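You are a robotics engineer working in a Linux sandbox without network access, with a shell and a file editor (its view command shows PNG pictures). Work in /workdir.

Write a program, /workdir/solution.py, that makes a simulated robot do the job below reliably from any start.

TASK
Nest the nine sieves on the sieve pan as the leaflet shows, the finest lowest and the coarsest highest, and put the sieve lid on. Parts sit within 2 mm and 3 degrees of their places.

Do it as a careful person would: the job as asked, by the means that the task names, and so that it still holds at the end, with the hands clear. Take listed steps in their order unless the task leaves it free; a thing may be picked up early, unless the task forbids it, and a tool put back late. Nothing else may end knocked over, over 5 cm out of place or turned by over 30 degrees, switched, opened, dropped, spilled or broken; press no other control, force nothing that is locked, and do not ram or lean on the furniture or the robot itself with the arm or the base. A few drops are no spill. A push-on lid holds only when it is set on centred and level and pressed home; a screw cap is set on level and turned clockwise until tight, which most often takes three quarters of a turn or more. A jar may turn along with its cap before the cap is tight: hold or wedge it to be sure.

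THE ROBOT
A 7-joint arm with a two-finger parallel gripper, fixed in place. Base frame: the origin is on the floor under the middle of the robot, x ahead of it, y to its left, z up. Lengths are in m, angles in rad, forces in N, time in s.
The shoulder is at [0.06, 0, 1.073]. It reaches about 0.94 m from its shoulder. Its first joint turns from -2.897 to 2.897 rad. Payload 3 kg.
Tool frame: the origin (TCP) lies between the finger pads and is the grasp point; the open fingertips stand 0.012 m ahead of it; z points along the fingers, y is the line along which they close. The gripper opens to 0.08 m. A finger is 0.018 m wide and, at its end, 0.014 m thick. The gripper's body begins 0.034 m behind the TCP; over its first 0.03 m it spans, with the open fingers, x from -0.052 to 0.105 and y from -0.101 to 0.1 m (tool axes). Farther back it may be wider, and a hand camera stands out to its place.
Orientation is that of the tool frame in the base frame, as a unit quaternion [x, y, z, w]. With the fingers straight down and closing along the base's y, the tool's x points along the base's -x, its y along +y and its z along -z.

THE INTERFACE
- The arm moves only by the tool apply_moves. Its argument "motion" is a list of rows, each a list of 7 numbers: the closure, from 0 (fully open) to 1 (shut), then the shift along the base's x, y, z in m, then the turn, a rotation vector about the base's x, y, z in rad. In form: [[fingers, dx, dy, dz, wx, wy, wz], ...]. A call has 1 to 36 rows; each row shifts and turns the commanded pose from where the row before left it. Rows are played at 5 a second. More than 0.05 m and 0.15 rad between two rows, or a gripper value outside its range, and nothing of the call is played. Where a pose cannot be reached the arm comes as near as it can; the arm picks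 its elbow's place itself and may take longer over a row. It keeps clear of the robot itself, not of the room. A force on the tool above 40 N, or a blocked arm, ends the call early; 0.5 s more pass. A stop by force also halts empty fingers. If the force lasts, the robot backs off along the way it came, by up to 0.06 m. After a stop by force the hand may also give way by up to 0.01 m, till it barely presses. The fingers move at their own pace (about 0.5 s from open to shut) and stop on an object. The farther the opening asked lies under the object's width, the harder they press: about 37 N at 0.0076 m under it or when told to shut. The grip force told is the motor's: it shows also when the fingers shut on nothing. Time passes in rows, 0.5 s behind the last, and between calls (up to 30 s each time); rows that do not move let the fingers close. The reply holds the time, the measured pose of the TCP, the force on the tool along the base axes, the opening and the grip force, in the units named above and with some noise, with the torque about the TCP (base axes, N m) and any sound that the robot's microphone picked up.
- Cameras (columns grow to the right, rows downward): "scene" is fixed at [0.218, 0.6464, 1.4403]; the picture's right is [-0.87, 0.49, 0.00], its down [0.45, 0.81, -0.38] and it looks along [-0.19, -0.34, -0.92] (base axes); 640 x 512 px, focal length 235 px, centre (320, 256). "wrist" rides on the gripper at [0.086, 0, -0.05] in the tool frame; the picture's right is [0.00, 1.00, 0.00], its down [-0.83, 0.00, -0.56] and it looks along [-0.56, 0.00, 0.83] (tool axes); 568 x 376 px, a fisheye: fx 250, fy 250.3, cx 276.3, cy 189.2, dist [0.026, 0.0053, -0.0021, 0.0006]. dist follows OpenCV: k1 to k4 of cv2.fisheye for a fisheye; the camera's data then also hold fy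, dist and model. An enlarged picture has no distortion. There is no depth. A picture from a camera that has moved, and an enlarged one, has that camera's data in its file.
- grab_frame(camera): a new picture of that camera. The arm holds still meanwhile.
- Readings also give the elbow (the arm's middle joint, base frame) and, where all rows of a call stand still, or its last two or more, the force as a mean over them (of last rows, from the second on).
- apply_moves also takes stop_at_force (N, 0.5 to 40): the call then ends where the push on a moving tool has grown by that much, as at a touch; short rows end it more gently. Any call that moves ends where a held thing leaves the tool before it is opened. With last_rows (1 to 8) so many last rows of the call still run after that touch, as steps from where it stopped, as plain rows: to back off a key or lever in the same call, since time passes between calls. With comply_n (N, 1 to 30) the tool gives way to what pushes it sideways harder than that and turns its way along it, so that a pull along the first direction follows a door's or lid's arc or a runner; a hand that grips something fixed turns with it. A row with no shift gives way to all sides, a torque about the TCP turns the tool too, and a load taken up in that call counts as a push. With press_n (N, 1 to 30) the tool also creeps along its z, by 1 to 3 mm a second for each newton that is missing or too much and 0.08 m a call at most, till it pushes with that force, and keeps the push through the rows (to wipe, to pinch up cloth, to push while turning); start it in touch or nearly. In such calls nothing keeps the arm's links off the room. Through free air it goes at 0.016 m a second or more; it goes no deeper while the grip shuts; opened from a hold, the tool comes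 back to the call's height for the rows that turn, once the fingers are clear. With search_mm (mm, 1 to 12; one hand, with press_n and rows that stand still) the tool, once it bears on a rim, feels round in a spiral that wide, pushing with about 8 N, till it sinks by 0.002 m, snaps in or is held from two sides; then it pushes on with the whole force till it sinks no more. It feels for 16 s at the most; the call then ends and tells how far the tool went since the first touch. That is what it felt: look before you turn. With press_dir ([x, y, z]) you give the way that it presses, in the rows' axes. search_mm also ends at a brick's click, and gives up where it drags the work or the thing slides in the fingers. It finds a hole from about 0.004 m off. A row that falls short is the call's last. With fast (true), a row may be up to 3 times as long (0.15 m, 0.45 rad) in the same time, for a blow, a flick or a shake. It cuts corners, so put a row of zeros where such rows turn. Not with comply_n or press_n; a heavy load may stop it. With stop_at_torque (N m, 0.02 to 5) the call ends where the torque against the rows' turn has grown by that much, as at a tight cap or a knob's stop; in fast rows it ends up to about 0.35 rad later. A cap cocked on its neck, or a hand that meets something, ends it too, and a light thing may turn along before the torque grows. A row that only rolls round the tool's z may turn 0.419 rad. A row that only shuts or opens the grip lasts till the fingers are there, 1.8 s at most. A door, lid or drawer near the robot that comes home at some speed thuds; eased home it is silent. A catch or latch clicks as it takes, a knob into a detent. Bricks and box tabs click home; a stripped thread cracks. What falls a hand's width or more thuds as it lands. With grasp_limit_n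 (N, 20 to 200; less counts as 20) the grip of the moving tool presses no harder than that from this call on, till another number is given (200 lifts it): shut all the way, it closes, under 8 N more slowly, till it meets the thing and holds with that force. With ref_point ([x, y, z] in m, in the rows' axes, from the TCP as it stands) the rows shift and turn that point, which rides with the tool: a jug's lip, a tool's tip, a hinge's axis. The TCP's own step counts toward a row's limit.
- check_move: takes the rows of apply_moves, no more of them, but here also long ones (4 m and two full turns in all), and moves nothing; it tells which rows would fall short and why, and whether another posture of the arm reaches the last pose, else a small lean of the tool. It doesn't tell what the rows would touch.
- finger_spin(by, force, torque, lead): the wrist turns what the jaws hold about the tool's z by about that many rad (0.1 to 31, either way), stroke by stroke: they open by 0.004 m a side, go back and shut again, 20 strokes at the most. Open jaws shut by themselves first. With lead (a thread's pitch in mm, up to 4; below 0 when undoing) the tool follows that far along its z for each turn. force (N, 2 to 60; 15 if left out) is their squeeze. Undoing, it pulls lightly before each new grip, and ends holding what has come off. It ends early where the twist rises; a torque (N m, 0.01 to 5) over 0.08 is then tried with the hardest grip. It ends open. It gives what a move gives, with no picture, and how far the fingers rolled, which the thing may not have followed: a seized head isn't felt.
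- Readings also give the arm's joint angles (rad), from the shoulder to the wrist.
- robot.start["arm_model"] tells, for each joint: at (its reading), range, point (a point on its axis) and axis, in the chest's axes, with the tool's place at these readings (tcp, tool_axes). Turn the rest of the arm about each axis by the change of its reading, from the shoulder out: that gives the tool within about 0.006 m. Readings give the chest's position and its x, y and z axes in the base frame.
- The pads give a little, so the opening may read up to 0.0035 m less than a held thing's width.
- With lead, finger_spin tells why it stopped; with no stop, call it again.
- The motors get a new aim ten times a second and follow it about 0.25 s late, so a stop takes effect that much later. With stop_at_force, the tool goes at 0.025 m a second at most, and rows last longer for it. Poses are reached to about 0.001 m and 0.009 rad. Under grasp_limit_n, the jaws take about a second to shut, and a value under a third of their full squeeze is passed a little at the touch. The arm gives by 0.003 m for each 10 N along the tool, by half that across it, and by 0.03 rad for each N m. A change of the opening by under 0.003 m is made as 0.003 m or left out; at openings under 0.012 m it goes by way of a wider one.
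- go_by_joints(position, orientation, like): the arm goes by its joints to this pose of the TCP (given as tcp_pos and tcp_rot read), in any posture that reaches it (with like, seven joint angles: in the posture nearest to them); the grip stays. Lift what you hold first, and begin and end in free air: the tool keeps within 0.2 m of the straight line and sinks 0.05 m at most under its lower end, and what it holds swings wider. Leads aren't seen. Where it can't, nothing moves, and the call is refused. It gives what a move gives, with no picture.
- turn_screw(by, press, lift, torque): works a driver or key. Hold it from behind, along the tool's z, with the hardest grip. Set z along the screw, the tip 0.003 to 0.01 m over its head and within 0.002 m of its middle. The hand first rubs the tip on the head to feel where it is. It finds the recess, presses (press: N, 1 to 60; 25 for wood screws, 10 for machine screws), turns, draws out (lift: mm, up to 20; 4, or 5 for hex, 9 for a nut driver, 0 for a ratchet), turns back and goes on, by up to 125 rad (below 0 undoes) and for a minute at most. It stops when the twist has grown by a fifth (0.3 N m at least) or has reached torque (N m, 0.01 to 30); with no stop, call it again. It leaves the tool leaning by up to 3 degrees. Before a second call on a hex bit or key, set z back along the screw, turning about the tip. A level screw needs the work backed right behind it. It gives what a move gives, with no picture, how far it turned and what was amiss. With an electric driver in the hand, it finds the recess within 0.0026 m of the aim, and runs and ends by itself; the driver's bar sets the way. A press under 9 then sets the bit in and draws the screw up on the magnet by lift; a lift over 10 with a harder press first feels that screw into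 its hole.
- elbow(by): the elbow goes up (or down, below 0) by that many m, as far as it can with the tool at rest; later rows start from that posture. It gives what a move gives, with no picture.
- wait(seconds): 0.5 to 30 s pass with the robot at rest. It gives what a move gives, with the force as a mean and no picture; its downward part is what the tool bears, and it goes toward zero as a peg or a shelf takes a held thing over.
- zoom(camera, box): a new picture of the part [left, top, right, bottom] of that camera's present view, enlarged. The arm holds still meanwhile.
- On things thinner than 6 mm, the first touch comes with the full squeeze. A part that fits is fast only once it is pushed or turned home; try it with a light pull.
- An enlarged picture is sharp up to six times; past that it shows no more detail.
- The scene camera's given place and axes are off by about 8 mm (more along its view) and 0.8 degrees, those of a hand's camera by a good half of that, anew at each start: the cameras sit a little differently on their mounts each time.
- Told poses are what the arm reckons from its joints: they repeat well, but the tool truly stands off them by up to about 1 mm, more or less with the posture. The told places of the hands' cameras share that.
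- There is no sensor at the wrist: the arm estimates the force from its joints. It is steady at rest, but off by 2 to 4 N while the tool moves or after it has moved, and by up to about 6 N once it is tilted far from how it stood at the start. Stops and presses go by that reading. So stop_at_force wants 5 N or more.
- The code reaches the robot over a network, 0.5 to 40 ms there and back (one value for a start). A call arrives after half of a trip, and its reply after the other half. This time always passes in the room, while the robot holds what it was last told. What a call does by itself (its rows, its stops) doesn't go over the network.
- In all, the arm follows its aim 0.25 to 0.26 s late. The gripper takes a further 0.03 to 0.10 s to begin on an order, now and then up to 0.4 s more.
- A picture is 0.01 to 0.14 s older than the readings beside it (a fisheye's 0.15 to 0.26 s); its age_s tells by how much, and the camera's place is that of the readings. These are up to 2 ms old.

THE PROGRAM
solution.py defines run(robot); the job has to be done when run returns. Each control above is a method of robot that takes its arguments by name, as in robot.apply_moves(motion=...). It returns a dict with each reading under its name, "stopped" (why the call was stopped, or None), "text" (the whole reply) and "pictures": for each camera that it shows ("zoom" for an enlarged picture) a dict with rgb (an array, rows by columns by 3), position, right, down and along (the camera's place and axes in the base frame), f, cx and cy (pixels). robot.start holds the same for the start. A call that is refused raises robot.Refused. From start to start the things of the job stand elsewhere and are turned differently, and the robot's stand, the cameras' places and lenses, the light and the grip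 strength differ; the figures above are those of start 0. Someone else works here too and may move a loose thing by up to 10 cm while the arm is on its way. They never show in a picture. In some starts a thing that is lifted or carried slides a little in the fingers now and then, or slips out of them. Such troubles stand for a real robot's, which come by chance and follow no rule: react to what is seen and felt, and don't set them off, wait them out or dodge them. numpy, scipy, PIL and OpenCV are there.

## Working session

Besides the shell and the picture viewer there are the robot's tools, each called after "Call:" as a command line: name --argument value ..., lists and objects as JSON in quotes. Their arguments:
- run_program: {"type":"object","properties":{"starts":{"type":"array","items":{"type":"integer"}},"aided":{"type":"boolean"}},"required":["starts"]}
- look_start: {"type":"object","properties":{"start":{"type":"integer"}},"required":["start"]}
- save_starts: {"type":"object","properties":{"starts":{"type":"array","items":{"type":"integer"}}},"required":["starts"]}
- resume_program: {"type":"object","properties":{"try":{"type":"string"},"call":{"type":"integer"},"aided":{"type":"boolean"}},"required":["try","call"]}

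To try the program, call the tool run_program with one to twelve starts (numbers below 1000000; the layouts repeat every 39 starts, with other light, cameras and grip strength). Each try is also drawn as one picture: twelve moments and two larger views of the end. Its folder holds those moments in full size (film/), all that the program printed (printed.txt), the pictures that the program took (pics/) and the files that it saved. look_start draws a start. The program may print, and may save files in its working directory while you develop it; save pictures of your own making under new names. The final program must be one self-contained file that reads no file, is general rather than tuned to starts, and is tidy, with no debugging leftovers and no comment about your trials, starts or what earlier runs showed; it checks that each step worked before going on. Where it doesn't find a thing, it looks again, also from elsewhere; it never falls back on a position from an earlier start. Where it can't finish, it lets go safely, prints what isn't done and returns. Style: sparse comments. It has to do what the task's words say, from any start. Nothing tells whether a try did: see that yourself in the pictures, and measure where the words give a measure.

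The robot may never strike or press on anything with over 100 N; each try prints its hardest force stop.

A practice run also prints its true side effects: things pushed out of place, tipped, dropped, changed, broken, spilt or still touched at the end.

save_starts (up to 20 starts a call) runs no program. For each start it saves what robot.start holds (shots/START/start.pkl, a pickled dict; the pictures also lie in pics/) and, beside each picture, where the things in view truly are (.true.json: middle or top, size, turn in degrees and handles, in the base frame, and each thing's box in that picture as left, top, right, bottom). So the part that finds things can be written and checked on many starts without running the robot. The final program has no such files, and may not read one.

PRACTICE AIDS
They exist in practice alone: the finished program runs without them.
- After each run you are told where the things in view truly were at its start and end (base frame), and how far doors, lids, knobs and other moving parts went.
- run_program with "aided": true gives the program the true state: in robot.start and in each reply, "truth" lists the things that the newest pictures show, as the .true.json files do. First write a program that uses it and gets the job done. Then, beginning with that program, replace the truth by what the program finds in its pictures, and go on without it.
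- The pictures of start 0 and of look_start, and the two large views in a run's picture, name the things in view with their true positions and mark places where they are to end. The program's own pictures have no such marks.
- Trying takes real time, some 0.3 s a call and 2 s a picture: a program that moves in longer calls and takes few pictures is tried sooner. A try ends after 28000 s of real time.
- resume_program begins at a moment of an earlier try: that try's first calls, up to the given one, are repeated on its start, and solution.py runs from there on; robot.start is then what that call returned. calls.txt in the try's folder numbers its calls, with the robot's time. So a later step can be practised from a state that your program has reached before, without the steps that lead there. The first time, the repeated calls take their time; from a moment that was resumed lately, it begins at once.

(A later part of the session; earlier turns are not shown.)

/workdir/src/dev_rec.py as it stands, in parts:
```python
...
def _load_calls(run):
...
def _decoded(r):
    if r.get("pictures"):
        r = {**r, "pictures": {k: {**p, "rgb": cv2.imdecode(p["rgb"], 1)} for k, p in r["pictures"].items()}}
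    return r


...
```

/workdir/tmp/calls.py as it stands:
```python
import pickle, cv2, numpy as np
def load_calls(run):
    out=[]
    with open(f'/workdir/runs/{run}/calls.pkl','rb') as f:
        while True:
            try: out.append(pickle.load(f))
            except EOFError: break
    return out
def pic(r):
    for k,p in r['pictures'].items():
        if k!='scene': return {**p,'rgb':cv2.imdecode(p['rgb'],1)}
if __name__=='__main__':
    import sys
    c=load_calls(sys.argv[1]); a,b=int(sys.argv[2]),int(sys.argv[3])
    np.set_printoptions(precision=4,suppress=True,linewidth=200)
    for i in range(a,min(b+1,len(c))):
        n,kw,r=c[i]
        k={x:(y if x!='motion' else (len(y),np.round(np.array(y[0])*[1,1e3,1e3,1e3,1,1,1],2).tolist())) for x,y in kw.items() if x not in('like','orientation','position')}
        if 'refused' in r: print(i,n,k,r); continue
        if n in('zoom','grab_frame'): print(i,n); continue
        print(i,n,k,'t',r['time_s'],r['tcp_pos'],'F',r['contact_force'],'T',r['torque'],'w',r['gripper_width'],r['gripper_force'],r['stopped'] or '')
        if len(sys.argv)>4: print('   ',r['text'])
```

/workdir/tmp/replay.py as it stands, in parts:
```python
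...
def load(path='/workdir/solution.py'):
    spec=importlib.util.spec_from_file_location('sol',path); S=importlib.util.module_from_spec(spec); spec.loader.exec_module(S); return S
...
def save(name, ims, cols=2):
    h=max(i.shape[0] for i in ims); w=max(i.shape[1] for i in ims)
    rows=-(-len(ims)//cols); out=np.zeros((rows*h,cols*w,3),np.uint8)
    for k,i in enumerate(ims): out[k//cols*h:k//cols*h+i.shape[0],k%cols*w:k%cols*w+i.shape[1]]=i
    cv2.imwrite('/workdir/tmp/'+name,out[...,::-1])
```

```bash
cd /workdir && cat runs/017_start15/log.txt | cut -c1-260; cat runs/017_start15/printed.txt
```

```text
STEP pan t 1.7 call 1
survey 29 bench 737.8 mount [  0.55  -2.21  -5.95   1.59 -10.72  -8.24] missing [] labels 5
STEP pan t 33.0 call 79
  measure pan sup 0.93 moved [0.63 1.18 1.15] lean [-0.  0.] label False | true 740-770 tilt 0 err [-0.1  1.3]
  touch True 756.2 [-0.6, -1.8, 1.3]
  measure yellow sup 0.94 moved [0.66 0.47 1.1 ] lean [0.1  0.06] label False | true 740-773 tilt 0 err [-0.1  0.3]
  measure yellow sup 0.99 moved [-0.1   0.84  0.33] lean [-0.12  0.14] label -132.6 q 0.45 | true 740-773 tilt 0 err [-0.2  1.2] lab 0.4
  measure yellow sup 0.94 moved [-0.39 -0.27  0.06] lean [-0.03 -0.19] label 47.6 q 0.13 | true 740-773 tilt 0 err [-0.6  0.9] lab 0.6
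calibrated bench 740.3 mount [  0.52  -1.92  -7.41  -0.75 -10.15  -9.18]
STEP pan t 73.8 call 97
  measure pan sup 0.92 moved [-0.09 -0.73  0.67] lean [ 0. -0.] label False | true 740-770 tilt 0 err [-0.2  0.6]
  measure pan sup 0.96 moved [0.2  0.21 0.07] lean [-0. -0.] label False | true 740-770 tilt 0 err [0.  0.8]
  measure pan sup 0.75 moved [-0.82  0.24  0.06] lean [ 0. -0.] label False | true 740-770 tilt 0 err [-0.8  1. ]
  measure pan sup 0.67 moved [1.48 0.67 0.46] lean [-0.  0.] label 68.5 q 0.45 | true 740-770 tilt 0 err [0.7 1.7] lab 0.5
  measure pan sup 0.72 moved [-0.4   0.2  -0.03] lean [-0.  0.] label 68.5 q 0.46 | true 740-770 tilt 0 err [0.3 1.9] lab 0.5
STEP black t 99.5 call 112
  shift red gap 25 [  0.  -57.3   0. ]
  to [0.51 0.32 0.77] ease 0.88
  measure red sup 1.00 moved [0.65 0.62 0.84] lean [-0.02  0.1 ] label -133.9 q 0.36 | true 740-773 tilt 0 err [0.5 0.9] lab 0.1
  grip 0.0029 40.6 miss [-0.56  0.33  0.76]
TROUBLE the fingers have lost the part call 122 at [0.29 0.54 0.82]
STEP pan t 119.5 call 125
survey 28 bench 740.3 mount [  0.52  -1.92  -7.41  -0.75 -10.15  -9.18] missing [] labels 7
STEP pan t 150.5 call 203
  measure pan sup 0.89 moved [ 0.82 -0.49  0.75] lean [ 0. -0.] label False | true 740-770 tilt 0 err [-0.2  0.5]
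  measure pan sup 0.89 moved [ 0.33  0.21 -0.03] lean [-0. -0.] label False | true 740-770 tilt 0 err [0.1 0.7]
  measure pan sup 0.71 moved [-1.    0.55  0.16] lean [ 0. -0.] label False | true 740-770 tilt 0 err [-0.9  1.3]
  measure pan sup 0.67 moved [1.19 0.42 0.29] lean [-0.  0.] label 68.3 q 0.45 | true 740-770 tilt 0 err [0.3 1.7] lab 0.3
  measure pan sup 0.75 moved [0.2  0.18 0.37] lean [-0.  0.] label 68.5 q 0.46 | true 740-770 tilt 0 err [0.5 1.9] lab 0.5
STEP black t 183.8 call 218
  shift red gap 25 [ 0.  57.3  0. ]
  to [0.51 0.32 0.77] ease 0.88
  measure red sup 0.93 moved [ 0.61 -0.06  0.43] lean [ 0.11 -0.03] label False | true 740-773 tilt 0 err [0.7 0.1]
  grip 0.0029 41.3 miss [ 0.28  0.6  -0.43]
  held sup 0.80 in tool [ -1.3  -39.07  -7.64] lean [-0.19 -0.5 ] label change 41.0 q 0.16 | true 790-824 tilt 1 err [ 0.8 -0.4] lab 38.6
  held sup 0.79 in tool [ -1.32 -39.08  -7.64] lean [-0.24 -0.57] label change 1.7 q 0.18 | true 789-822 tilt 0 err [0.8 0.5] lab 40.1
  put down [ 0.04 -0.14  0.63] [0.0, -0.5, 2.4]
  measure red sup 0.96 moved [-0.23  0.08  0.1 ] lean [-0.03  0.06] label False | true 740-773 tilt 0 err [-0.   0.3]
  plan black options 63 gap 25 10.0 -1.0
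  measure black sup 0.95 moved [0.36 0.56 0.56] lean [0.03 0.01] label -138.7 q 0.40 | true 740-773 tilt 0 err [0.  0.5] lab 0.3
  grip 0.0025 40.7 miss [ 0.05  0.47 -0.26]
  held sup 0.95 in tool [-0.36 38.88 -7.2 ] lean [-0.38  0.66] label change -1.0 q 0.58 | true 789-823 tilt 1 err [0.4 0.5] lab 0.2
  held sup 0.94 in tool [-0.33 38.82 -7.31] lean [-0.2   0.77] label change -0.2 q 0.58 | true 798-832 tilt 0 err [0.  0.4] lab 0.3
  stack sup 0.62 [-0.15 -4.16  0.18] | true 740-770 tilt 0 err [ 0.3 -2.3]
  miss [ -0.69  -3.72 -34.37] lean [-0.19 -0.13] spin 0.2
  held sup 0.96 in tool [-0.31 38.83 -7.37] lean [-0.17  0.66] label change 0.0 q 0.58 | true 775-809 tilt 0 err [0.7 0.2] lab 0.3
  stack sup 0.83 [-0.87  2.23  0.04] | true 740-770 tilt 0 err [-0.5 -0.1]
  miss [ -0.24   1.68 -11.47] lean [ 0.28 -0.08] spin 0.2
  held sup 0.97 in tool [-0.32 38.86 -7.24] lean [-0.22  0.81] label change 0.1 q 0.58 | true 775-809 tilt 0 err [0.2 0.5] lab -0.1
  stack sup 0.74 [-0.05  0.34  0.05] | true 740-770 tilt 0 err [-0.6  0.3]
  miss [  0.19   0.82 -11.07] lean [ 0.24 -0.1 ] spin -0.4
  lowered [ 0.43  0.31 -1.35] True [0.5, -0.1, 0.4] [-0.12, -0.04, 0.01]
  INSPECT sup 0.96 offset [ 0.44  0.33 -1.24] drift [0.44 0.33] lean [-0.03  0.04] turn 0.2 q 0.40 | true 763-796 tilt 0 err [-0.1  0.6] lab -0.3
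STEP pink t 245.4 call 269
  measure pink sup 1.00 moved [0.39 0.75 0.52] lean [-0.18  0.01] label -132.5 q 0.24 | true 740-773 tilt 0 err [-0.1  0.1] lab 0.5
  plan pink options 63 gap 25 80.0 1.0
  measure pink sup 0.99 moved [ 0.03  0.13 -0.14] lean [-0.11  0.05] label -132.9 q 0.39 | true 740-773 tilt 0 err [-0.1  0.2] lab 0.1
  grip 0.0025 41.3 miss [0.07 1.08 0.22]
  held sup 0.91 in tool [ -0.43 -38.9   -7.07] lean [-0.36 -0.67] label change 2.3 q 0.58 | true 789-824 tilt 1 err [0.4 0.1] lab -0.1
  held sup 0.95 in tool [ -0.41 -38.91  -7.02] lean [-0.35 -0.65] label change -0.2 q 0.57 | true 824-857 tilt 0 err [0.6 0.1] lab -0.1
  stack sup 0.92 [-0.03  0.09 -0.13] | true 763-796 tilt 0 err [-0.2  0.7]
  miss [ -0.22   0.27 -34.88] lean [-0.01  0.21] spin 0.6
  held sup 0.94 in tool [ -0.42 -38.94  -7.08] lean [-0.27 -0.7 ] label change -0.0 q 0.57 | true 800-833 tilt 0 err [0.5 0.8] lab -0.1
  stack sup 0.94 [ 0.18  0.19 -0.24] | true 763-796 tilt 0 err [0.  0.9]
  miss [  0.1   -0.29 -11.26] lean [ 0.16 -0.12] spin -0.4
  lowered [-0.36 -0.06  1.35] True [0.1, -1.3, -1.6] [0.05, 0.1, -0.02]
  stack sup 0.88 [-0.28 -0.19  0.19] | true 763-796 tilt 0 err [-0.3  0.7]
  INSPECT sup 1.00 offset [-0.5  -0.01  0.08] drift [-0.06  0.32] lean [-0.1  -0.04] turn 0.1 q 0.40 | true 789-822 tilt 0 err [0.2 0.7] lab -0.6
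STEP purple t 275.0 call 298
  plan purple options 55 gap 25 59.99999999999999 -1.0
  measure purple sup 1.00 moved [-0.14  0.42  0.5 ] lean [-0.05 -0.01] label -102.8 q 0.41 | true 740-773 tilt 0 err [0.6 0.1] lab 0.2
  grip 0.003 40.1 miss [1.09 1.24 0.7 ]
  held sup 0.88 in tool [ 0.33 39.13 -6.25] lean [0.27 0.77] label change -1.5 q 0.56 | true 789-823 tilt 1 err [-0.4  0.2] lab -0.3
  held sup 0.89 in tool [ 0.21 39.17 -6.13] lean [0.26 0.83] label change 0.0 q 0.56 | true 850-883 tilt 0 err [0.2 0.5] lab 0.6
  stack sup 1.00 [-0.02 -0.07 -0.09] | true 789-822 tilt 0 err [0.2 0.6]
  miss [  0.11  -0.17 -34.55] lean [0.07 0.  ] spin -0.1
  held sup 0.88 in tool [ 0.31 39.12 -6.22] lean [0.3  0.91] label change -0.1 q 0.56 | true 827-860 tilt 0 err [0.1 0.5] lab 0.4
  stack sup 1.00 [ 0.05  0.02 -0.16] | true 789-822 tilt 0 err [0.3 0.6]
  miss [  0.18  -0.13 -11.9 ] lean [ 0.05 -0.09] spin 0.1
  lowered [ 0.52  0.13 -0.2 ] True [3.0, 0.7, 2.3] [-0.14, 0.21, 0.07]
  stack sup 1.00 [ 0.19 -0.15  0.37] | true 789-822 tilt 0 err [0.5 0.5]
  INSPECT sup 0.96 offset [ 0.33 -0.25 -0.2 ] drift [0.27 0.07] lean [ 0.03 -0.05] turn 0.3 q 0.40 | true 815-848 tilt 0 err [-0.2  0.2] lab 0.2
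STEP blue t 303.3 call 325
  plan blue options 34 gap 25 350.0 -1.0
  measure blue sup 0.98 moved [0.51 0.43 0.63] lean [ 0.04 -0.  ] label -175.7 q 0.40 | true 740-773 tilt 0 err [0.1 0. ] lab 0.3
  grip 0.003 41.2 miss [-0.07  0.99  0.97]
  held sup 0.88 in tool [ 0.13 39.2  -5.28] lean [-0.23  0.81] label change 1.8 q 0.57 | true 786-822 tilt 1 err [0.4 1.1] lab 0.5
  held sup 0.91 in tool [ 0.21 39.14 -5.44] lean [-0.23  0.8 ] label change -0.2 q 0.57 | true 876-909 tilt 0 err [0.4 0.4] lab 0.1
  stack sup 1.00 [-0.06 -0.1  -0.25] | true 815-848 tilt 0 err [-0.3  0.1]
  miss [  0.09  -0.37 -35.26] lean [-0.15 -0.24] spin 0.4
  held sup 0.91 in tool [ 0.19 39.13 -5.44] lean [-0.19  0.83] label change 0.1 q 0.57 | true 852-885 tilt 0 err [0.5 0. ] lab -0.3
  stack sup 1.00 [-0.09  0.18 -0.07] | true 815-848 tilt 0 err [-0.4  0.3]
  miss [ -0.16   0.22 -11.48] lean [0.22 0.26] spin -0.2
  lowered [ 0.76 -0.52  0.68] False [-1.2, -0.8, 7.0] [-0.24, 0.08, 0.09]
  stack sup 1.00 [ 0.19 -0.09 -0.02] | true 815-848 tilt 0 err [-0.2  0.2]
  INSPECT sup 0.99 offset [ 0.18 -0.45  0.17] drift [ 0.45 -0.38] lean [ 0.03 -0.08] turn 0.3 q 0.40 | true 841-874 tilt 0 err [0.  0.8] lab -0.2
STEP teal t 332.1 call 350
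  measure teal sup 1.00 moved [-0.    0.93  0.43] lean [0.01 0.02] label -119.9 q 0.45 | true 740-773 tilt 0 err [-0.2  0.4] lab 0.1
  plan teal options 37 gap 25 80.0 1.0
  measure teal sup 0.99 moved [ 0.23  0.05 -0.28] lean [-0.02 -0.02] label -119.9 q 0.40 | true 740-773 tilt 0 err [0.  0.5] lab 0.1
  grip 0.0032 40.9 miss [ 0.16 -0.09  0.05]
  held sup 0.90 in tool [ -0.53 -39.11  -7.07] lean [ 0.14 -0.63] label change 0.2 q 0.58 | true 790-824 tilt 0 err [0.4 0.4] lab 0.3
  held sup 0.86 in tool [ -0.59 -39.11  -7.  ] lean [ 0.25 -0.61] label change 0.1 q 0.58 | true 902-935 tilt 0 err [0.4 0.6] lab -0.3
  stack sup 1.00 [-0.03 -0.02  0.26] | true 841-874 tilt 0 err [-0.   0.8]
  miss [  0.1   -0.5  -34.86] lean [-0.07 -0.04] spin -0.2
  held sup 0.96 in tool [ -0.65 -39.17  -6.96] lean [ 0.26 -0.59] label change -0.1 q 0.58 | true 878-911 tilt 0 err [0.4 1. ] lab -0.4
  stack sup 1.00 [ 0.14  0.16 -0.36] | true 841-874 tilt 0 err [0.1 0.9]
  miss [  0.27   0.3  -10.98] lean [-0.06 -0.06] spin -0.1
  lowered [0.11 0.28 0.49] True [0.6, -0.7, 1.3] [0.04, 0.09, 0.09]
  stack sup 1.00 [-0.44 -0.01  0.56] | true 841-874 tilt 0 err [-0.3  0.9]
  INSPECT sup 1.00 offset [-0.23  0.62 -0.22] drift [0.22 0.25] lean [-0.02 -0.09] turn 0.3 q 0.41 | true 867-900 tilt 0 err [-0.6  0.5] lab -0.2
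STEP green t 362.6 call 380
  plan green options 32 gap 21 90.0 1.0
  measure green sup 1.00 moved [0.2  0.34 0.56] lean [ 0.03 -0.09] label -114.9 q 0.40 | true 740-773 tilt 0 err [-0.2  0.8] lab 0.1
  grip 0.0032 41.2 miss [-0.09  0.19 -0.36]
  held sup 0.89 in tool [ -1.17 -39.15  -7.04] lean [-0.08 -0.58] label change 1.8 q 0.59 | true 789-824 tilt 1 err [0.7 1.3] lab -0.2
  held sup 0.92 in tool [ -1.18 -39.1   -7.08] lean [ 0.02 -0.57] label change 0.1 q 0.58 | true 927-961 tilt 0 err [0.6 0.6] lab 0.5
  stack sup 1.00 [ 0.32  0.01 -0.05] | true 867-900 tilt 0 err [-0.2  0.5]
  miss [ -0.1   -0.24 -34.83] lean [0.08 0.33] spin 0.0
  held sup 0.87 in tool [ -1.16 -39.13  -6.98] lean [ 0.03 -0.73] label change -0.0 q 0.58 | true 904-937 tilt 0 err [0.3 0.8] lab 0.5
  stack sup 1.00 [ 0.07  0.2  -0.3 ] | true 867-900 tilt 0 err [-0.2  0.7]
  miss [  0.32   0.7  -11.82] lean [ 0.19 -0.08] spin 0.0
  lowered [-0.42 -0.48  0.97] True [0.2, 0.6, -2.5] [-0.11, 0.03, 0.11]
  stack sup 1.00 [-0.27 -0.61  0.3 ] | true 867-900 tilt 0 err [0.6 0.1]
  INSPECT sup 0.99 offset [-0.11 -0.09  0.04] drift [0.13 0.1 ] lean [ 0.03 -0.05] turn 0.3 q 0.40 | true 893-926 tilt 0 err [0.5 1. ] lab 0.2
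STEP yellow t 391.1 call 407
  plan yellow options 13 gap 25 10.0 -1.0
  measure yellow sup 0.98 moved [-0.14  0.19  0.64] lean [-0.06  0.09] label -132.9 q 0.39 | true 740-773 tilt 0 err [-0.2  0.6] lab 0.1
  grip 0.0032 41.1 miss [0.14 0.63 0.66]
  held sup 0.86 in tool [-0.04 39.15 -6.02] lean [0.   0.81] label change False | true 789-823 tilt 1 err [0.6 0.3]
  held sup 0.88 in tool [ 0.02 39.19 -5.84] lean [-0.02  0.99] label change 1.4 q 0.54 | true 954-987 tilt 0 err [0.5 1.1] lab -0.2
  stack sup 1.00 [-0.08 -0.01  0.07] | true 893-926 tilt 0 err [0.4 1. ]
  miss [ -0.25  -0.2  -35.01] lean [-0.17  0.04] spin -1.3
  held sup 0.90 in tool [-0.04 39.17 -5.88] lean [-0.07  0.96] label change -0.5 q 0.55 | true 930-963 tilt 0 err [0.1 0.4] lab 0.2
  stack sup 1.00 [-0.1   0.07  0.02] | true 893-926 tilt 0 err [0.3 1.1]
  miss [  0.01   0.55 -11.31] lean [-0.06  0.15] spin 0.3
  lowered [-0.02  0.35 -0.11] False [-0.6, -2.7, 3.3] [0.18, -0.11, 0.14]
  stack sup 1.00 [ 0.18 -0.21 -0.03] | true 893-926 tilt 0 err [ 0.5 -0.1]
  INSPECT sup 0.98 offset [-0.32  0.41  0.07] drift [-0.18  0.51] lean [-0.05  0.04] turn 0.1 q 0.39 | true 919-952 tilt 0 err [0.1 0.3] lab 0.6
STEP orange t 421.6 call 434
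  plan orange options 27 gap 20 70.0 -1.0
  measure orange sup 0.99 moved [0.56 0.57 0.61] lean [-0.1   0.02] label False | true 740-773 tilt 0 err [-0.4  0.8]
  grip 0.0029 41.0 miss [-0.26 -0.06  1.29]
  held sup 0.91 in tool [-0.82 39.12 -5.59] lean [-0.03  0.76] label change -17.8 q 0.16 | true 787-822 tilt 1 err [-0.4  0.6] lab -17.6
  held sup 0.90 in tool [-0.89 39.09 -5.58] lean [0.09 0.89] label change -2.5 q 0.18 | true 979-1013 tilt 0 err [0.  0.5] lab -20.1
  stack sup 0.94 [ 0.14 -0.05 -0.42] | true 919-952 tilt 0 err [0.3 0.2]
  miss [  0.43   0.19 -35.11] lean [-0.23 -0.13] spin 2.6
  held sup 0.86 in tool [-0.89 39.09 -5.54] lean [0.1  0.94] label change 1.7 q 0.17 | true 955-989 tilt 0 err [ 0.  -0.4] lab -17.7
  stack sup 0.91 [-0.18 -0.24  0.36] | true 919-952 tilt 0 err [ 0.1 -0. ]
  miss [ -0.74  -0.08 -10.82] lean [0.09 0.03] spin -1.8
  held sup 0.90 in tool [-0.89 39.08 -5.56] lean [0.08 0.87] label change -3.6 q 0.19 | true 956-989 tilt 0 err [ 0.8 -0.2] lab -21.8
  stack sup 0.92 [ 0.15  0.03 -0.35] | true 919-952 tilt 0 err [0.3 0. ]
  miss [  0.65  -0.32 -11.31] lean [0.05 0.05] spin 3.3
  held sup 0.89 in tool [-0.95 39.11 -5.51] lean [0.07 0.92] label change -2.2 q 0.21 | true 955-988 tilt 0 err [0.3 0.6] lab -24.2
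  stack sup 0.91 [-0.53  0.07 -0.04] | true 919-952 tilt 0 err [-0.3  0.1]
  miss [ -0.37   0.03 -10.73] lean [-0.11  0.07] spin 2.7
  held sup 0.88 in tool [-0.99 39.11 -5.51] lean [0.03 0.86] label change -8.6 q 0.26 | true 955-989 tilt 0 err [0.3 0.8] lab -33.3
  stack sup 0.92 [0.26 0.31 0.35] | true 919-952 tilt 0 err [-0.   0.4]
  miss [ -0.16   0.1  -10.5 ] lean [-0.16  0.08] spin 8.8
  held sup 0.89 in tool [-0.91 39.12 -5.61] lean [0.05 0.81] label change 13.2 q 0.18 | true 956-990 tilt 0 err [0.5 0.6] lab -19.4
  stack sup 0.91 [ 0.18 -0.28  0.1 ] | true 919-952 tilt 0 err [0.2 0.1]
  miss [ -0.11   0.07 -11.73] lean [ 0.33 -0.26] spin -13.1
TROUBLE the orange sieve cannot be brought over the stack call 467 at [0.3  0.41 0.98]
STEP orange t 451.2 call 468
  held sup 0.91 in tool [-0.95 39.13 -5.37] lean [0.63 0.85] label change -2.5 q 0.19 | true 788-823 tilt 1 err [-0.1  0.1] lab -22.7
  put down [0.52 0.06 0.64] [0.8, 0.4, 0.2]
  measure orange sup 0.99 moved [-0.12  0.03 -0.25] lean [0.06 0.06] label False | true 740-773 tilt 0 err [0.6 0.4]
STEP orange t 466.2 call 480
survey 7 bench 740.3 mount [  0.52  -1.92  -7.41  -0.75 -10.15  -9.18] missing [] labels 2
STEP orange t 493.3 call 553
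  plan orange options 37 gap 25 70.0 -1.0
  measure orange sup 0.98 moved [0.69 0.4  0.64] lean [-0.13  0.04] label -91.1 q 0.41 | true 740-773 tilt 0 err [-0.   0.4] lab -0.1
  grip 0.0032 40.9 miss [ 0.17 -0.57  1.06]
  held sup 0.89 in tool [-0.09 39.14 -5.88] lean [-0.23  0.81] label change 1.5 q 0.58 | true 788-823 tilt 1 err [-0.3  1.1] lab -0.2
  held sup 0.85 in tool [-0.27 39.14 -5.77] lean [-0.1   0.85] label change 0.1 q 0.58 | true 979-1013 tilt 0 err [-0.2  0.8] lab 0.4
  stack sup 1.00 [-0.14  0.24 -0.21] | true 919-952 tilt 0 err [0.  0.4]
  miss [ -0.54   0.04 -34.61] lean [-0.11 -0.08] spin 0.1
  held sup 0.85 in tool [-0.26 39.12 -5.72] lean [-0.08  0.91] label change -0.1 q 0.58 | true 956-990 tilt 0 err [0.5 0.8] lab 0.4
  stack sup 1.00 [-0.08  0.1   0.07] | true 919-952 tilt 0 err [-0.1  0.5]
  miss [  0.65   0.21 -11.88] lean [0.29 0.05] spin 0.1
  lowered [-0.05  0.09  0.08] True [-1.9, 0.2, 1.0] [0.12, -0.19, -0.01]
  stack sup 1.00 [-0.05 -0.13  0.12] | true 919-952 tilt 0 err [-0.1  0.3]
  INSPECT sup 0.98 offset [ 0.19 -0.23 -0.15] drift [0.   0.28] lean [-0.08  0.05] turn 0.0 q 0.41 | true 945-978 tilt 0 err [0.1 0.1] lab 0.5
STEP red t 529.4 call 579
  plan red options 63 gap 25 59.99999999999999 1.0
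  measure red sup 0.99 moved [0.01 0.54 0.54] lean [-0.06  0.03] label -136.0 q 0.40 | true 740-773 tilt 0 err [-0.2  0.7] lab -0.0
  grip 0.0031 41.2 miss [ 0.38 -0.36  0.56]
  held sup 0.89 in tool [ -0.12 -39.16  -6.18] lean [-0.13 -0.64] label change -0.6 q 0.57 | true 789-823 tilt 1 err [1.1 0.6] lab -0.6
  held sup 0.91 in tool [ -0.11 -39.16  -6.13] lean [ 0.03 -0.82] label change -0.1 q 0.57 | true 1005-1039 tilt 0 err [0.6 1.1] lab -0.6
  stack sup 1.00 [0.01 0.12 0.13] | true 945-978 tilt 0 err [0.1 0.2]
  miss [ -0.54  -0.16 -34.61] lean [0.31 0.07] spin 0.1
  held sup 0.91 in tool [ -0.12 -39.13  -6.16] lean [-0.04 -0.84] label change 0.1 q 0.57 | true 982-1016 tilt 0 err [-0.2  1. ] lab -0.6
  stack sup 1.00 [ 0.16  0.04 -0.07] | true 945-978 tilt 0 err [0.3 0.3]
  miss [  0.45  -0.03 -11.57] lean [-0.16  0.04] spin 0.1
  lowered [-0.15  0.11 -0.03] False [0.4, -1.5, 6.5] [-0.12, 0.01, 0.08]
  stack sup 1.00 [-0.19 -0.36  0.48] | true 945-978 tilt 0 err [ 0.1 -0.1]
  INSPECT sup 0.99 offset [-0.04 -0.14 -0.22] drift [-0.04  0.14] lean [-0.04 -0.04] turn 0.1 q 0.41 | true 971-1004 tilt 0 err [0.  0.8] lab -0.4
STEP lid t 558.8 call 606
  plan lid options 32 gap 25 80.0 1.0
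  measure lid sup 0.97 moved [ 0.48 -0.04 -0.12] lean [ 0.52 -0.23] label False | true 740-769 tilt 0 err [0.8 0.2]
  grip 0.0211 40.7 miss [-0.53 -0.1   0.12]
  held sup 0.76 in tool [ 0.17 -0.03 16.76] lean [-0.47  0.14] label change False | true 789-819 tilt 0 err [0.1 0. ]
  held sup 0.75 in tool [ 0.18 -0.06 16.77] lean [-0.53  0.3 ] label change False | true 1032-1061 tilt 0 err [ 0.5 -0.5]
  stack sup 0.96 [-0.14 -0.03 -0.07] | true 971-1004 tilt 0 err [-0.1  0.7]
  miss [ -0.61   1.09 -34.79] lean [-0.2  -0.18] spin 0.0
  held sup 0.78 in tool [ 0.22 -0.02 16.75] lean [-0.56  0.12] label change False | true 1008-1038 tilt 0 err [ 0.5 -0.3]
  stack sup 0.93 [ 0.11 -0.04  0.03] | true 971-1004 tilt 0 err [-0.   0.7]
  miss [  0.51  -1.12 -11.48] lean [ 0.12 -0.03] spin 0.0
  held sup 0.80 in tool [ 0.18 -0.01 16.75] lean [-0.44  0.08] label change False | true 1008-1038 tilt 0 err [ 0.7 -0.2]
  stack sup 0.95 [-0.03  0.09  0.09] | true 971-1004 tilt 0 err [-0.   0.8]
  miss [  0.32  -0.16 -11.3 ] lean [0.22 0.05] spin 0.0
  lowered [-0.24  0.48 -0.2 ] False [-0.4, -1.3, 6.2] [-0.23, 0.08, -0.06]
  stack sup 0.94 [-0.13  0.18  0.35] | true 971-1004 tilt 0 err [-0.2 -0. ]
  INSPECT sup 0.92 offset [-0.16 -0.03 -0.94] drift [-0.2   0.11] lean [0.58 0.07] turn 0.0 q 0.00 | true 997-1026 tilt 0 err [ 0.7 -0.1]
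  pressed [ 0.13  0.57 -0.77] False [-2.6, -5.2, 23.6]
  stack sup 0.94 [ 0.06  0.2  -0.13] | true 971-1004 tilt 0 err [-0.1  0.2]
  INSPECT sup 0.89 offset [-0.42 -0.16 -0.8 ] drift [-0.45 -0.03] lean [0.33 0.13] turn 0.0 q 0.00 | true 997-1026 tilt 0 err [0.5 0. ]
VERDICT xy [[0, 0], [-1, 0], [0, 0], [0, 0], [-1, 0], [-1, 0], [-1, 0], [-1, 0], [-1, 0], [-2, 0]] dz [0, 0, 0, 0, 0, 0, 0, 0, 0, 0] tilt [0, 0, 0, 0, 0, 0, 0, 0, 0, 0, 0] yaw [1, 0, 0, 1, 1, 0, 0, 0, 0]
OWN xy [[0.4, 0.3], [-0.1, 0.3], [0.3, 0.1], [0.5, -0.4], [0.2, 0.2], [0.1, 0.1], [-0.2, 0.5], [0.0, 0.3], [-0.0, 0.1], [-0.5, -0.0]]
```

View /workdir/runs/017_start15/film.png

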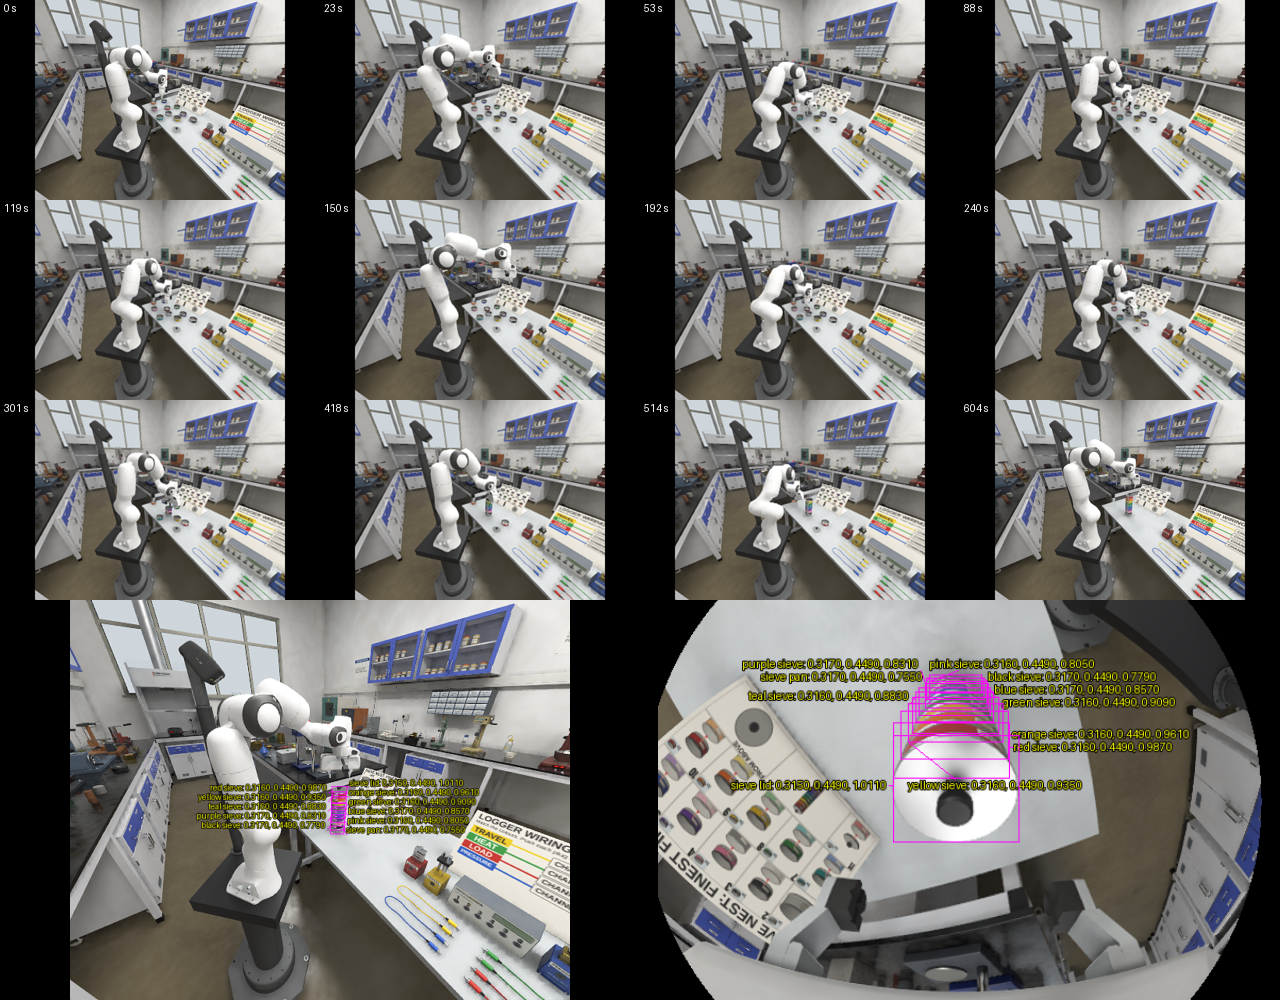

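```bash
cd /workdir && cat tmp/replay.py tmp/t7.py tmp/near.py tmp/t12.py; python tmp/calls.py 017_start15 434 468 | cut -c1-150
```

```text
import sys, os, importlib.util, numpy as np, cv2
sys.path.insert(0,'/workdir/tmp')
def load(path='/workdir/solution.py'):
    spec=importlib.util.spec_from_file_location('sol',path); S=importlib.util.module_from_spec(spec); spec.loader.exec_module(S); return S
def replay(S, run, upto=None, quiet=True):
    os.makedirs('/tmp/rp',exist_ok=True); os.chdir('/tmp/rp'); S._log=open('/tmp/rp/log.txt','w')
    past=S._load_calls(run)
    rec=S.Recorder(None, past[:None if upto is None else upto+1], record=False)
    S.dev_wrap(rec)
    job=S.Job(rec)
    try: job.do()
    except S.EndOfReplay as e: print('replay ended:',e)
    except S.Trouble as e: print('trouble',e)
    os.chdir('/workdir')
    return job,past
def overlay(S, view, parts, scale=1.0):
    im=np.clip(view.rgb,0,255).astype(np.uint8)
    im=cv2.resize(im,None,fx=scale,fy=scale,interpolation=cv2.INTER_CUBIC)
    for part,covers in parts:
        o=S.Outline(view,part,covers)
        if not len(o.rows): continue
        o.find_edges(0.8e-3); e=o.errors(part.top,part.lean)
        px=view.project(o.model(part.top,part.lean)[0])
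        for p,ee,w in zip(px,e,o.weights):
            cv2.circle(im,tuple(np.round(((p+.5)*scale-.5)*8).astype(int)),12,(0,255,0) if abs(ee)<2.5 and w>0 else (255,0,0),-1,cv2.LINE_AA,3)
    return im
def save(name, ims, cols=2):
    h=max(i.shape[0] for i in ims); w=max(i.shape[1] for i in ims)
    rows=-(-len(ims)//cols); out=np.zeros((rows*h,cols*w,3),np.uint8)
    for k,i in enumerate(ims): out[k//cols*h:k//cols*h+i.shape[0],k%cols*w:k%cols*w+i.shape[1]]=i
    cv2.imwrite('/workdir/tmp/'+name,out[...,::-1])
from replay import *
import pickle,copy
S=load(); MM=S.MM
got=[]
take=S.Camera.take
def tk(self,points=None):
    v=take(self,points); r=self.arm.reading
    got.append(dict(n=S._robot.count,pic=v.picture,place=v.told_place,mount=self.mount.copy(),covers=v.covers,pos=self.arm.position,axes=self.arm.axes,width=r['gripper_width'],truth=dict(S._robot.truth)))
    return v
S.Camera.take=tk
job,past=replay(S,sys.argv[1])
pickle.dump([g for g in got if g['pos'][2]<1.15],open('tmp/near_%s.pkl'%sys.argv[1],'wb'))
print([(g['n'],round(g['pos'][2],3),g['width']) for g in got if g['pos'][2]<0.78])
from replay import *
import pickle,copy
from scipy.optimize import least_squares
S=load(); MM=S.MM
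def getG(run): return pickle.load(open('/workdir/tmp/near_%s.pkl'%run,'rb'))
def view(g,mount=None):
    v=S.View(g['pic'],g['mount'] if mount is None else mount); v.told_place=g['place']; v.covers=g['covers']; return v
def nearest(g,suffix=' sieve'):
    return min((t for t in g['truth'].values() if 'foot_top_z' in t and t['name'].endswith(suffix)),key=lambda t:np.linalg.norm(np.array(t['centre'])+[0,0,.01]-g['pos']))
def true_mount(G):
    mount=G[-1]['mount'].copy(); rows=[]
    for i,g in enumerate(G):
        if g['pos'][2]<0.78 and g['width']>.02 and nearest(g)['centre'][2]<.757 and np.linalg.norm(nearest(g)['centre']-g['pos'])<.06:
            t=nearest(g)
            for h in (G[i-1],g):
                v=view(h,mount); p=S.Part(t['name'].split()[0],[*t['centre'][:2],0.773]); S.align(v,p,6*MM,4*MM); s=S.fit([v],p,3*MM,.05)
                rows.append((v,(p.top-v.place)@v.axes,p.axes[:,2]@v.axes,np.array([*t['centre'][:2],.773])))
    def err(x):
        mount[:]=x[:6]*MM
        return np.concatenate([np.r_[(v.place+v.axes@r-t)/MM/.5,(v.axes@n)[:2]/.002] for v,r,n,t in rows])
    x=least_squares(err,mount/MM,loss='soft_l1').x; e=err(x).reshape(-1,5)*[.5,.5,.5,.115,.115]
    print('true mount',x,'used',G[-1]['mount']/MM,'rms',e.std(0))
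    return mount
from near import *
G=getG('015_start15'); mount=true_mount(G); ims=[]
T=np.array([.317,.449,.770])
for outl in (S.OUTLINES['pan'],[(39.3, 1.5, 1.5, "far", False, 1, 1.0), (39.3, 1.5, -1.5, "near", False, -1, 1.0)]):
  S.OUTLINES['pan']=outl; ims=[]
  for g in G:
    if g['n'] in(82,85,88,91,94,137,140,143,146):
        v=view(g,mount); cov=[]
        if g['n']>100:
            t=g['truth']['black sieve']; h=S.Part('black',[*t['centre'][:2],t['centre'][2]+.0165]); S.align(v,h,4*MM,3*MM); S.fit([v],h,3*MM,.05); cov=h.covers()
        out=[]
        for hs in (3,.3):
            p=S.Part('pan',T+[.001,.001,0]); S.align(v,p,5*MM,0,cov); s=S.fit([v],p,hs*MM,covers=cov); out+=['s %.2f'%s,(p.top-T)/MM]
        print(g['n'],*out); ims.append(overlay(S,v,[(p,cov)]))
save('a.png',ims,3)
434 zoom
435 go_by_joints {} t 423.6 [0.1044, 0.6628, 0.9667] F [-0.9, -1.4, 1.3] T [0.03, -0.12, -0.01] w 0.08 0.1 
436 go_by_joints {} t 424.7 [0.1056, 0.6618, 0.8161] F [0.5, 0.1, 2.0] T [0.0, 0.13, 0.09] w 0.08 0.1 
437 wait {'seconds': 0.5} t 425.7 [0.1057, 0.6618, 0.8163] F [0.7, 0.0, 2.4] T [0.02, 0.13, 0.11] w 0.08 0.0 
438 zoom
439 apply_moves {'motion': (1, [0.7, 0.76, 0.56, -11.89, 0.0, 0.0, 0.0])} t 427.0 [0.1066, 0.6622, 0.804] F [0.3, 1.9, 0.5] T [-0.28, 0.04, -0.03] w 0
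440 apply_moves {'motion': (10, [0.7, -0.01, 0.02, -3.71, 0.0, 0.0, 0.0]), 'stop_at_force': 8} t 429.5 [0.1065, 0.6624, 0.7677] F [-1.0, -0.4, 1.0] T 
441 wait {'seconds': 0.5} t 430.5 [0.1065, 0.6624, 0.7678] F [-0.9, -0.7, 0.9] T [-0.05, 0.02, -0.07] w 0.0239 0.1 
442 zoom
443 apply_moves {'motion': (2, [1.0, 0.0, 0.0, 0.0, 0.0, 0.0, 0.0])} t 431.7 [0.1062, 0.6623, 0.7682] F [-1.0, -1.5, 1.6] T [0.01, 0.15, 0.0] w 0.0029
444 apply_moves {'motion': (3, [1.0, 0.0, 0.0, 3.33, -0.0, -0.0, -0.0])} t 432.8 [0.107, 0.6628, 0.7778] F [-1.8, -0.2, -1.0] T [0.07, -0.34, -0.1] w 
445 apply_moves {'motion': (2, [1.0, -0.27, -0.22, 19.55, 0.0, 0.0, 0.0])} t 433.7 [0.1061, 0.6613, 0.8157] F [-0.6, 0.2, -0.1] T [0.06, -0.2, 0.0] w 
446 wait {'seconds': 0.5} t 434.7 [0.106, 0.6622, 0.8162] F [-1.0, -0.1, -0.6] T [0.06, -0.21, -0.02] w 0.0029 41.3 
447 zoom
448 go_by_joints {} t 435.9 [0.1062, 0.6614, 0.9351] F [1.6, 0.7, -1.1] T [-0.14, 0.25, -0.04] w 0.0029 40.9 
449 go_by_joints {} t 438.2 [0.3024, 0.4116, 1.0076] F [-0.4, 2.2, 0.1] T [-0.29, 0.03, 0.19] w 0.0029 41.1 
450 wait {'seconds': 0.5} t 439.2 [0.3023, 0.412, 1.0075] F [-0.2, 2.3, -0.1] T [-0.3, 0.04, 0.18] w 0.0029 40.7 
451 zoom
452 apply_moves {'motion': (3, [1.0, 0.69, -0.12, -8.08, 0.0, 0.0, 0.01])} t 440.4 [0.305, 0.4116, 0.9835] F [-2.5, 1.7, 1.4] T [-0.17, -0.24, 0.07] w
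453 wait {'seconds': 0.5} t 441.5 [0.3049, 0.4115, 0.9834] F [-2.2, 1.5, 1.3] T [-0.1, -0.23, 0.04] w 0.0029 41.5 
454 zoom
455 apply_moves {'motion': (1, [1.0, -1.87, 0.3, 0.23, -0.0, -0.0, -0.03])} t 442.3 [0.3028, 0.4124, 0.9831] F [-1.4, 0.7, 0.7] T [-0.06, -0.17, 0.02]
456 wait {'seconds': 0.5} t 443.3 [0.3027, 0.4121, 0.9836] F [-0.5, 1.2, 0.3] T [-0.07, -0.09, 0.01] w 0.0029 40.4 
457 zoom
458 apply_moves {'motion': (1, [1.0, 2.81, -1.02, -0.29, -0.0, -0.0, 0.06])} t 444.1 [0.3054, 0.4112, 0.9834] F [-1.5, -0.1, -2.0] T [0.0, -0.17, 0.02
459 wait {'seconds': 0.5} t 445.1 [0.3053, 0.4111, 0.9831] F [-1.4, -0.3, -1.4] T [0.03, -0.2, 0.01] w 0.0029 40.9 
460 zoom
461 apply_moves {'motion': (1, [1.0, 1.4, -0.43, 0.19, 0.0, -0.0, 0.05])} t 445.9 [0.307, 0.4108, 0.9833] F [-1.6, 0.5, -1.7] T [-0.02, -0.22, 0.01] w
462 wait {'seconds': 0.5} t 446.9 [0.3069, 0.4109, 0.9833] F [-1.6, 0.6, -1.6] T [-0.04, -0.23, 0.03] w 0.0029 40.5 
463 zoom
464 apply_moves {'motion': (2, [1.0, 2.89, -0.44, 0.19, 0.0, -0.0, 0.08])} t 447.9 [0.3132, 0.4097, 0.9842] F [-0.1, 0.7, -2.6] T [-0.24, 0.01, -0.09]
465 wait {'seconds': 0.5} t 448.9 [0.313, 0.4097, 0.9842] F [-0.6, 0.9, -2.2] T [-0.26, -0.06, -0.09] w 0.0029 41.3 
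466 zoom
467 apply_moves {'motion': (3, [1.0, -2.96, 0.61, -0.17, -0.0, 0.0, -0.08])} t 450.1 [0.3044, 0.4122, 0.9839] F [-1.5, 0.7, -0.5] T [0.02, -0.2, 0.09]
468 apply_moves {'motion': (3, [1.0, 0.0, 0.0, 16.67, 0.0, 0.0, 0.0])} t 451.2 [0.3033, 0.4115, 1.034] F [-1.1, 0.6, -0.7] T [-0.04, -0.08, -0.11] w 0
```

```bash
cd /workdir && cat > tmp/show.py <<'EOF'
from replay import *
S=load()
past=S._load_calls(sys.argv[1])
ims=[]
for n in map(int,sys.argv[2:]):
    p=list(S._decoded(past[n][2])['pictures'].values())[0]
    im=p['rgb'].copy(); s=520/max(im.shape[:2]); im=cv2.resize(im,None,fx=s,fy=s,interpolation=cv2.INTER_AREA)
    cv2.putText(im,str(n),(5,20),0,.7,(255,255,0),2); ims.append(im)
save('a.png',ims,3)
EOF
python tmp/show.py 017_start15 438 442 447 454 466 251 
```

```text
Traceback (most recent call last):
  File "/workdir/tmp/show.py", line 6, in <module>
    p=list(S._decoded(past[n][2])['pictures'].values())[0]
      ~~~~~~~~~~~~~~~~~~~~~~~~~~~~~~~~~~~~~~~~~~~~~~~~~^^^
IndexError: list index out of range
```

View /workdir/tmp/a.png

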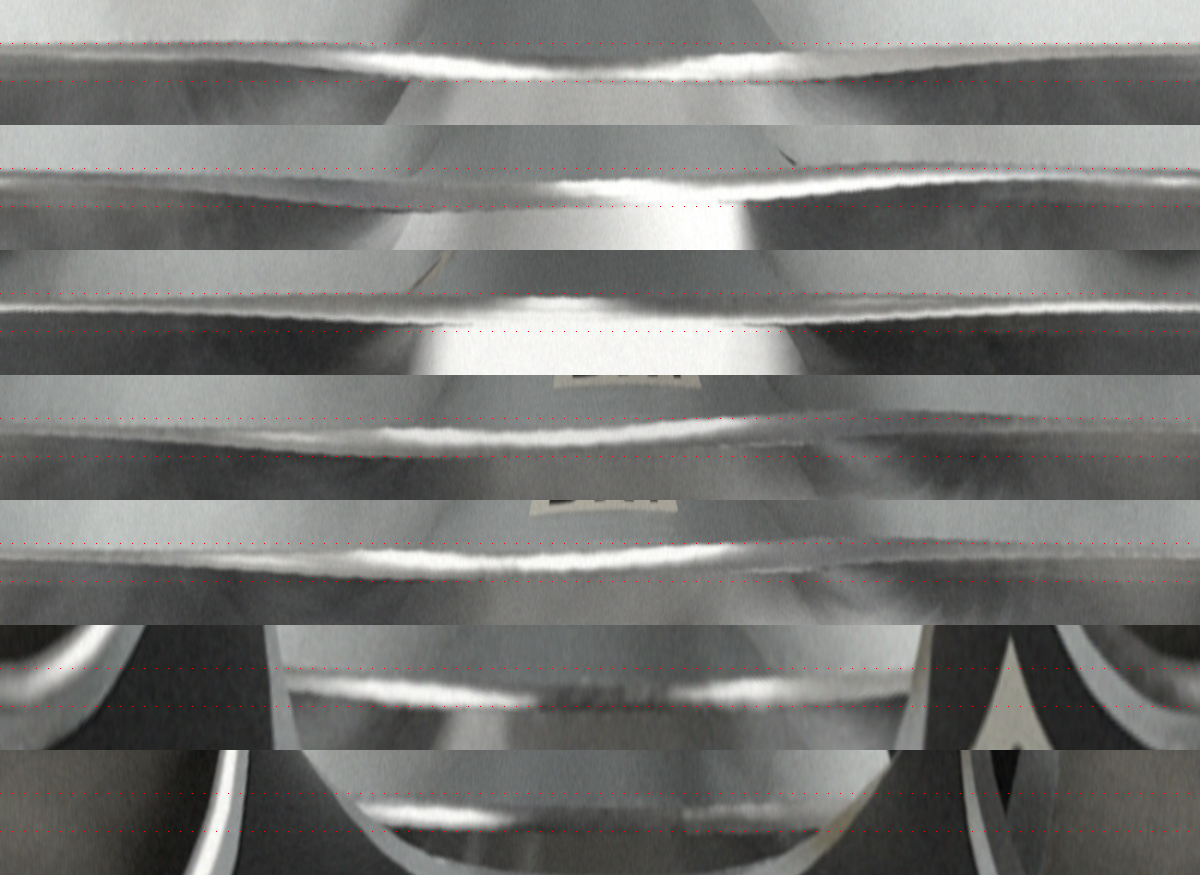

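```bash
cd /workdir && python tmp/calls.py 017_start15 245 269 | grep zoom | tr '\n' ' '; python tmp/show.py 017_start15 438 442 447 454 466 434 
```

```text
248 zoom 253 zoom 256 zoom 259 zoom 262 zoom 269 zoom 
```

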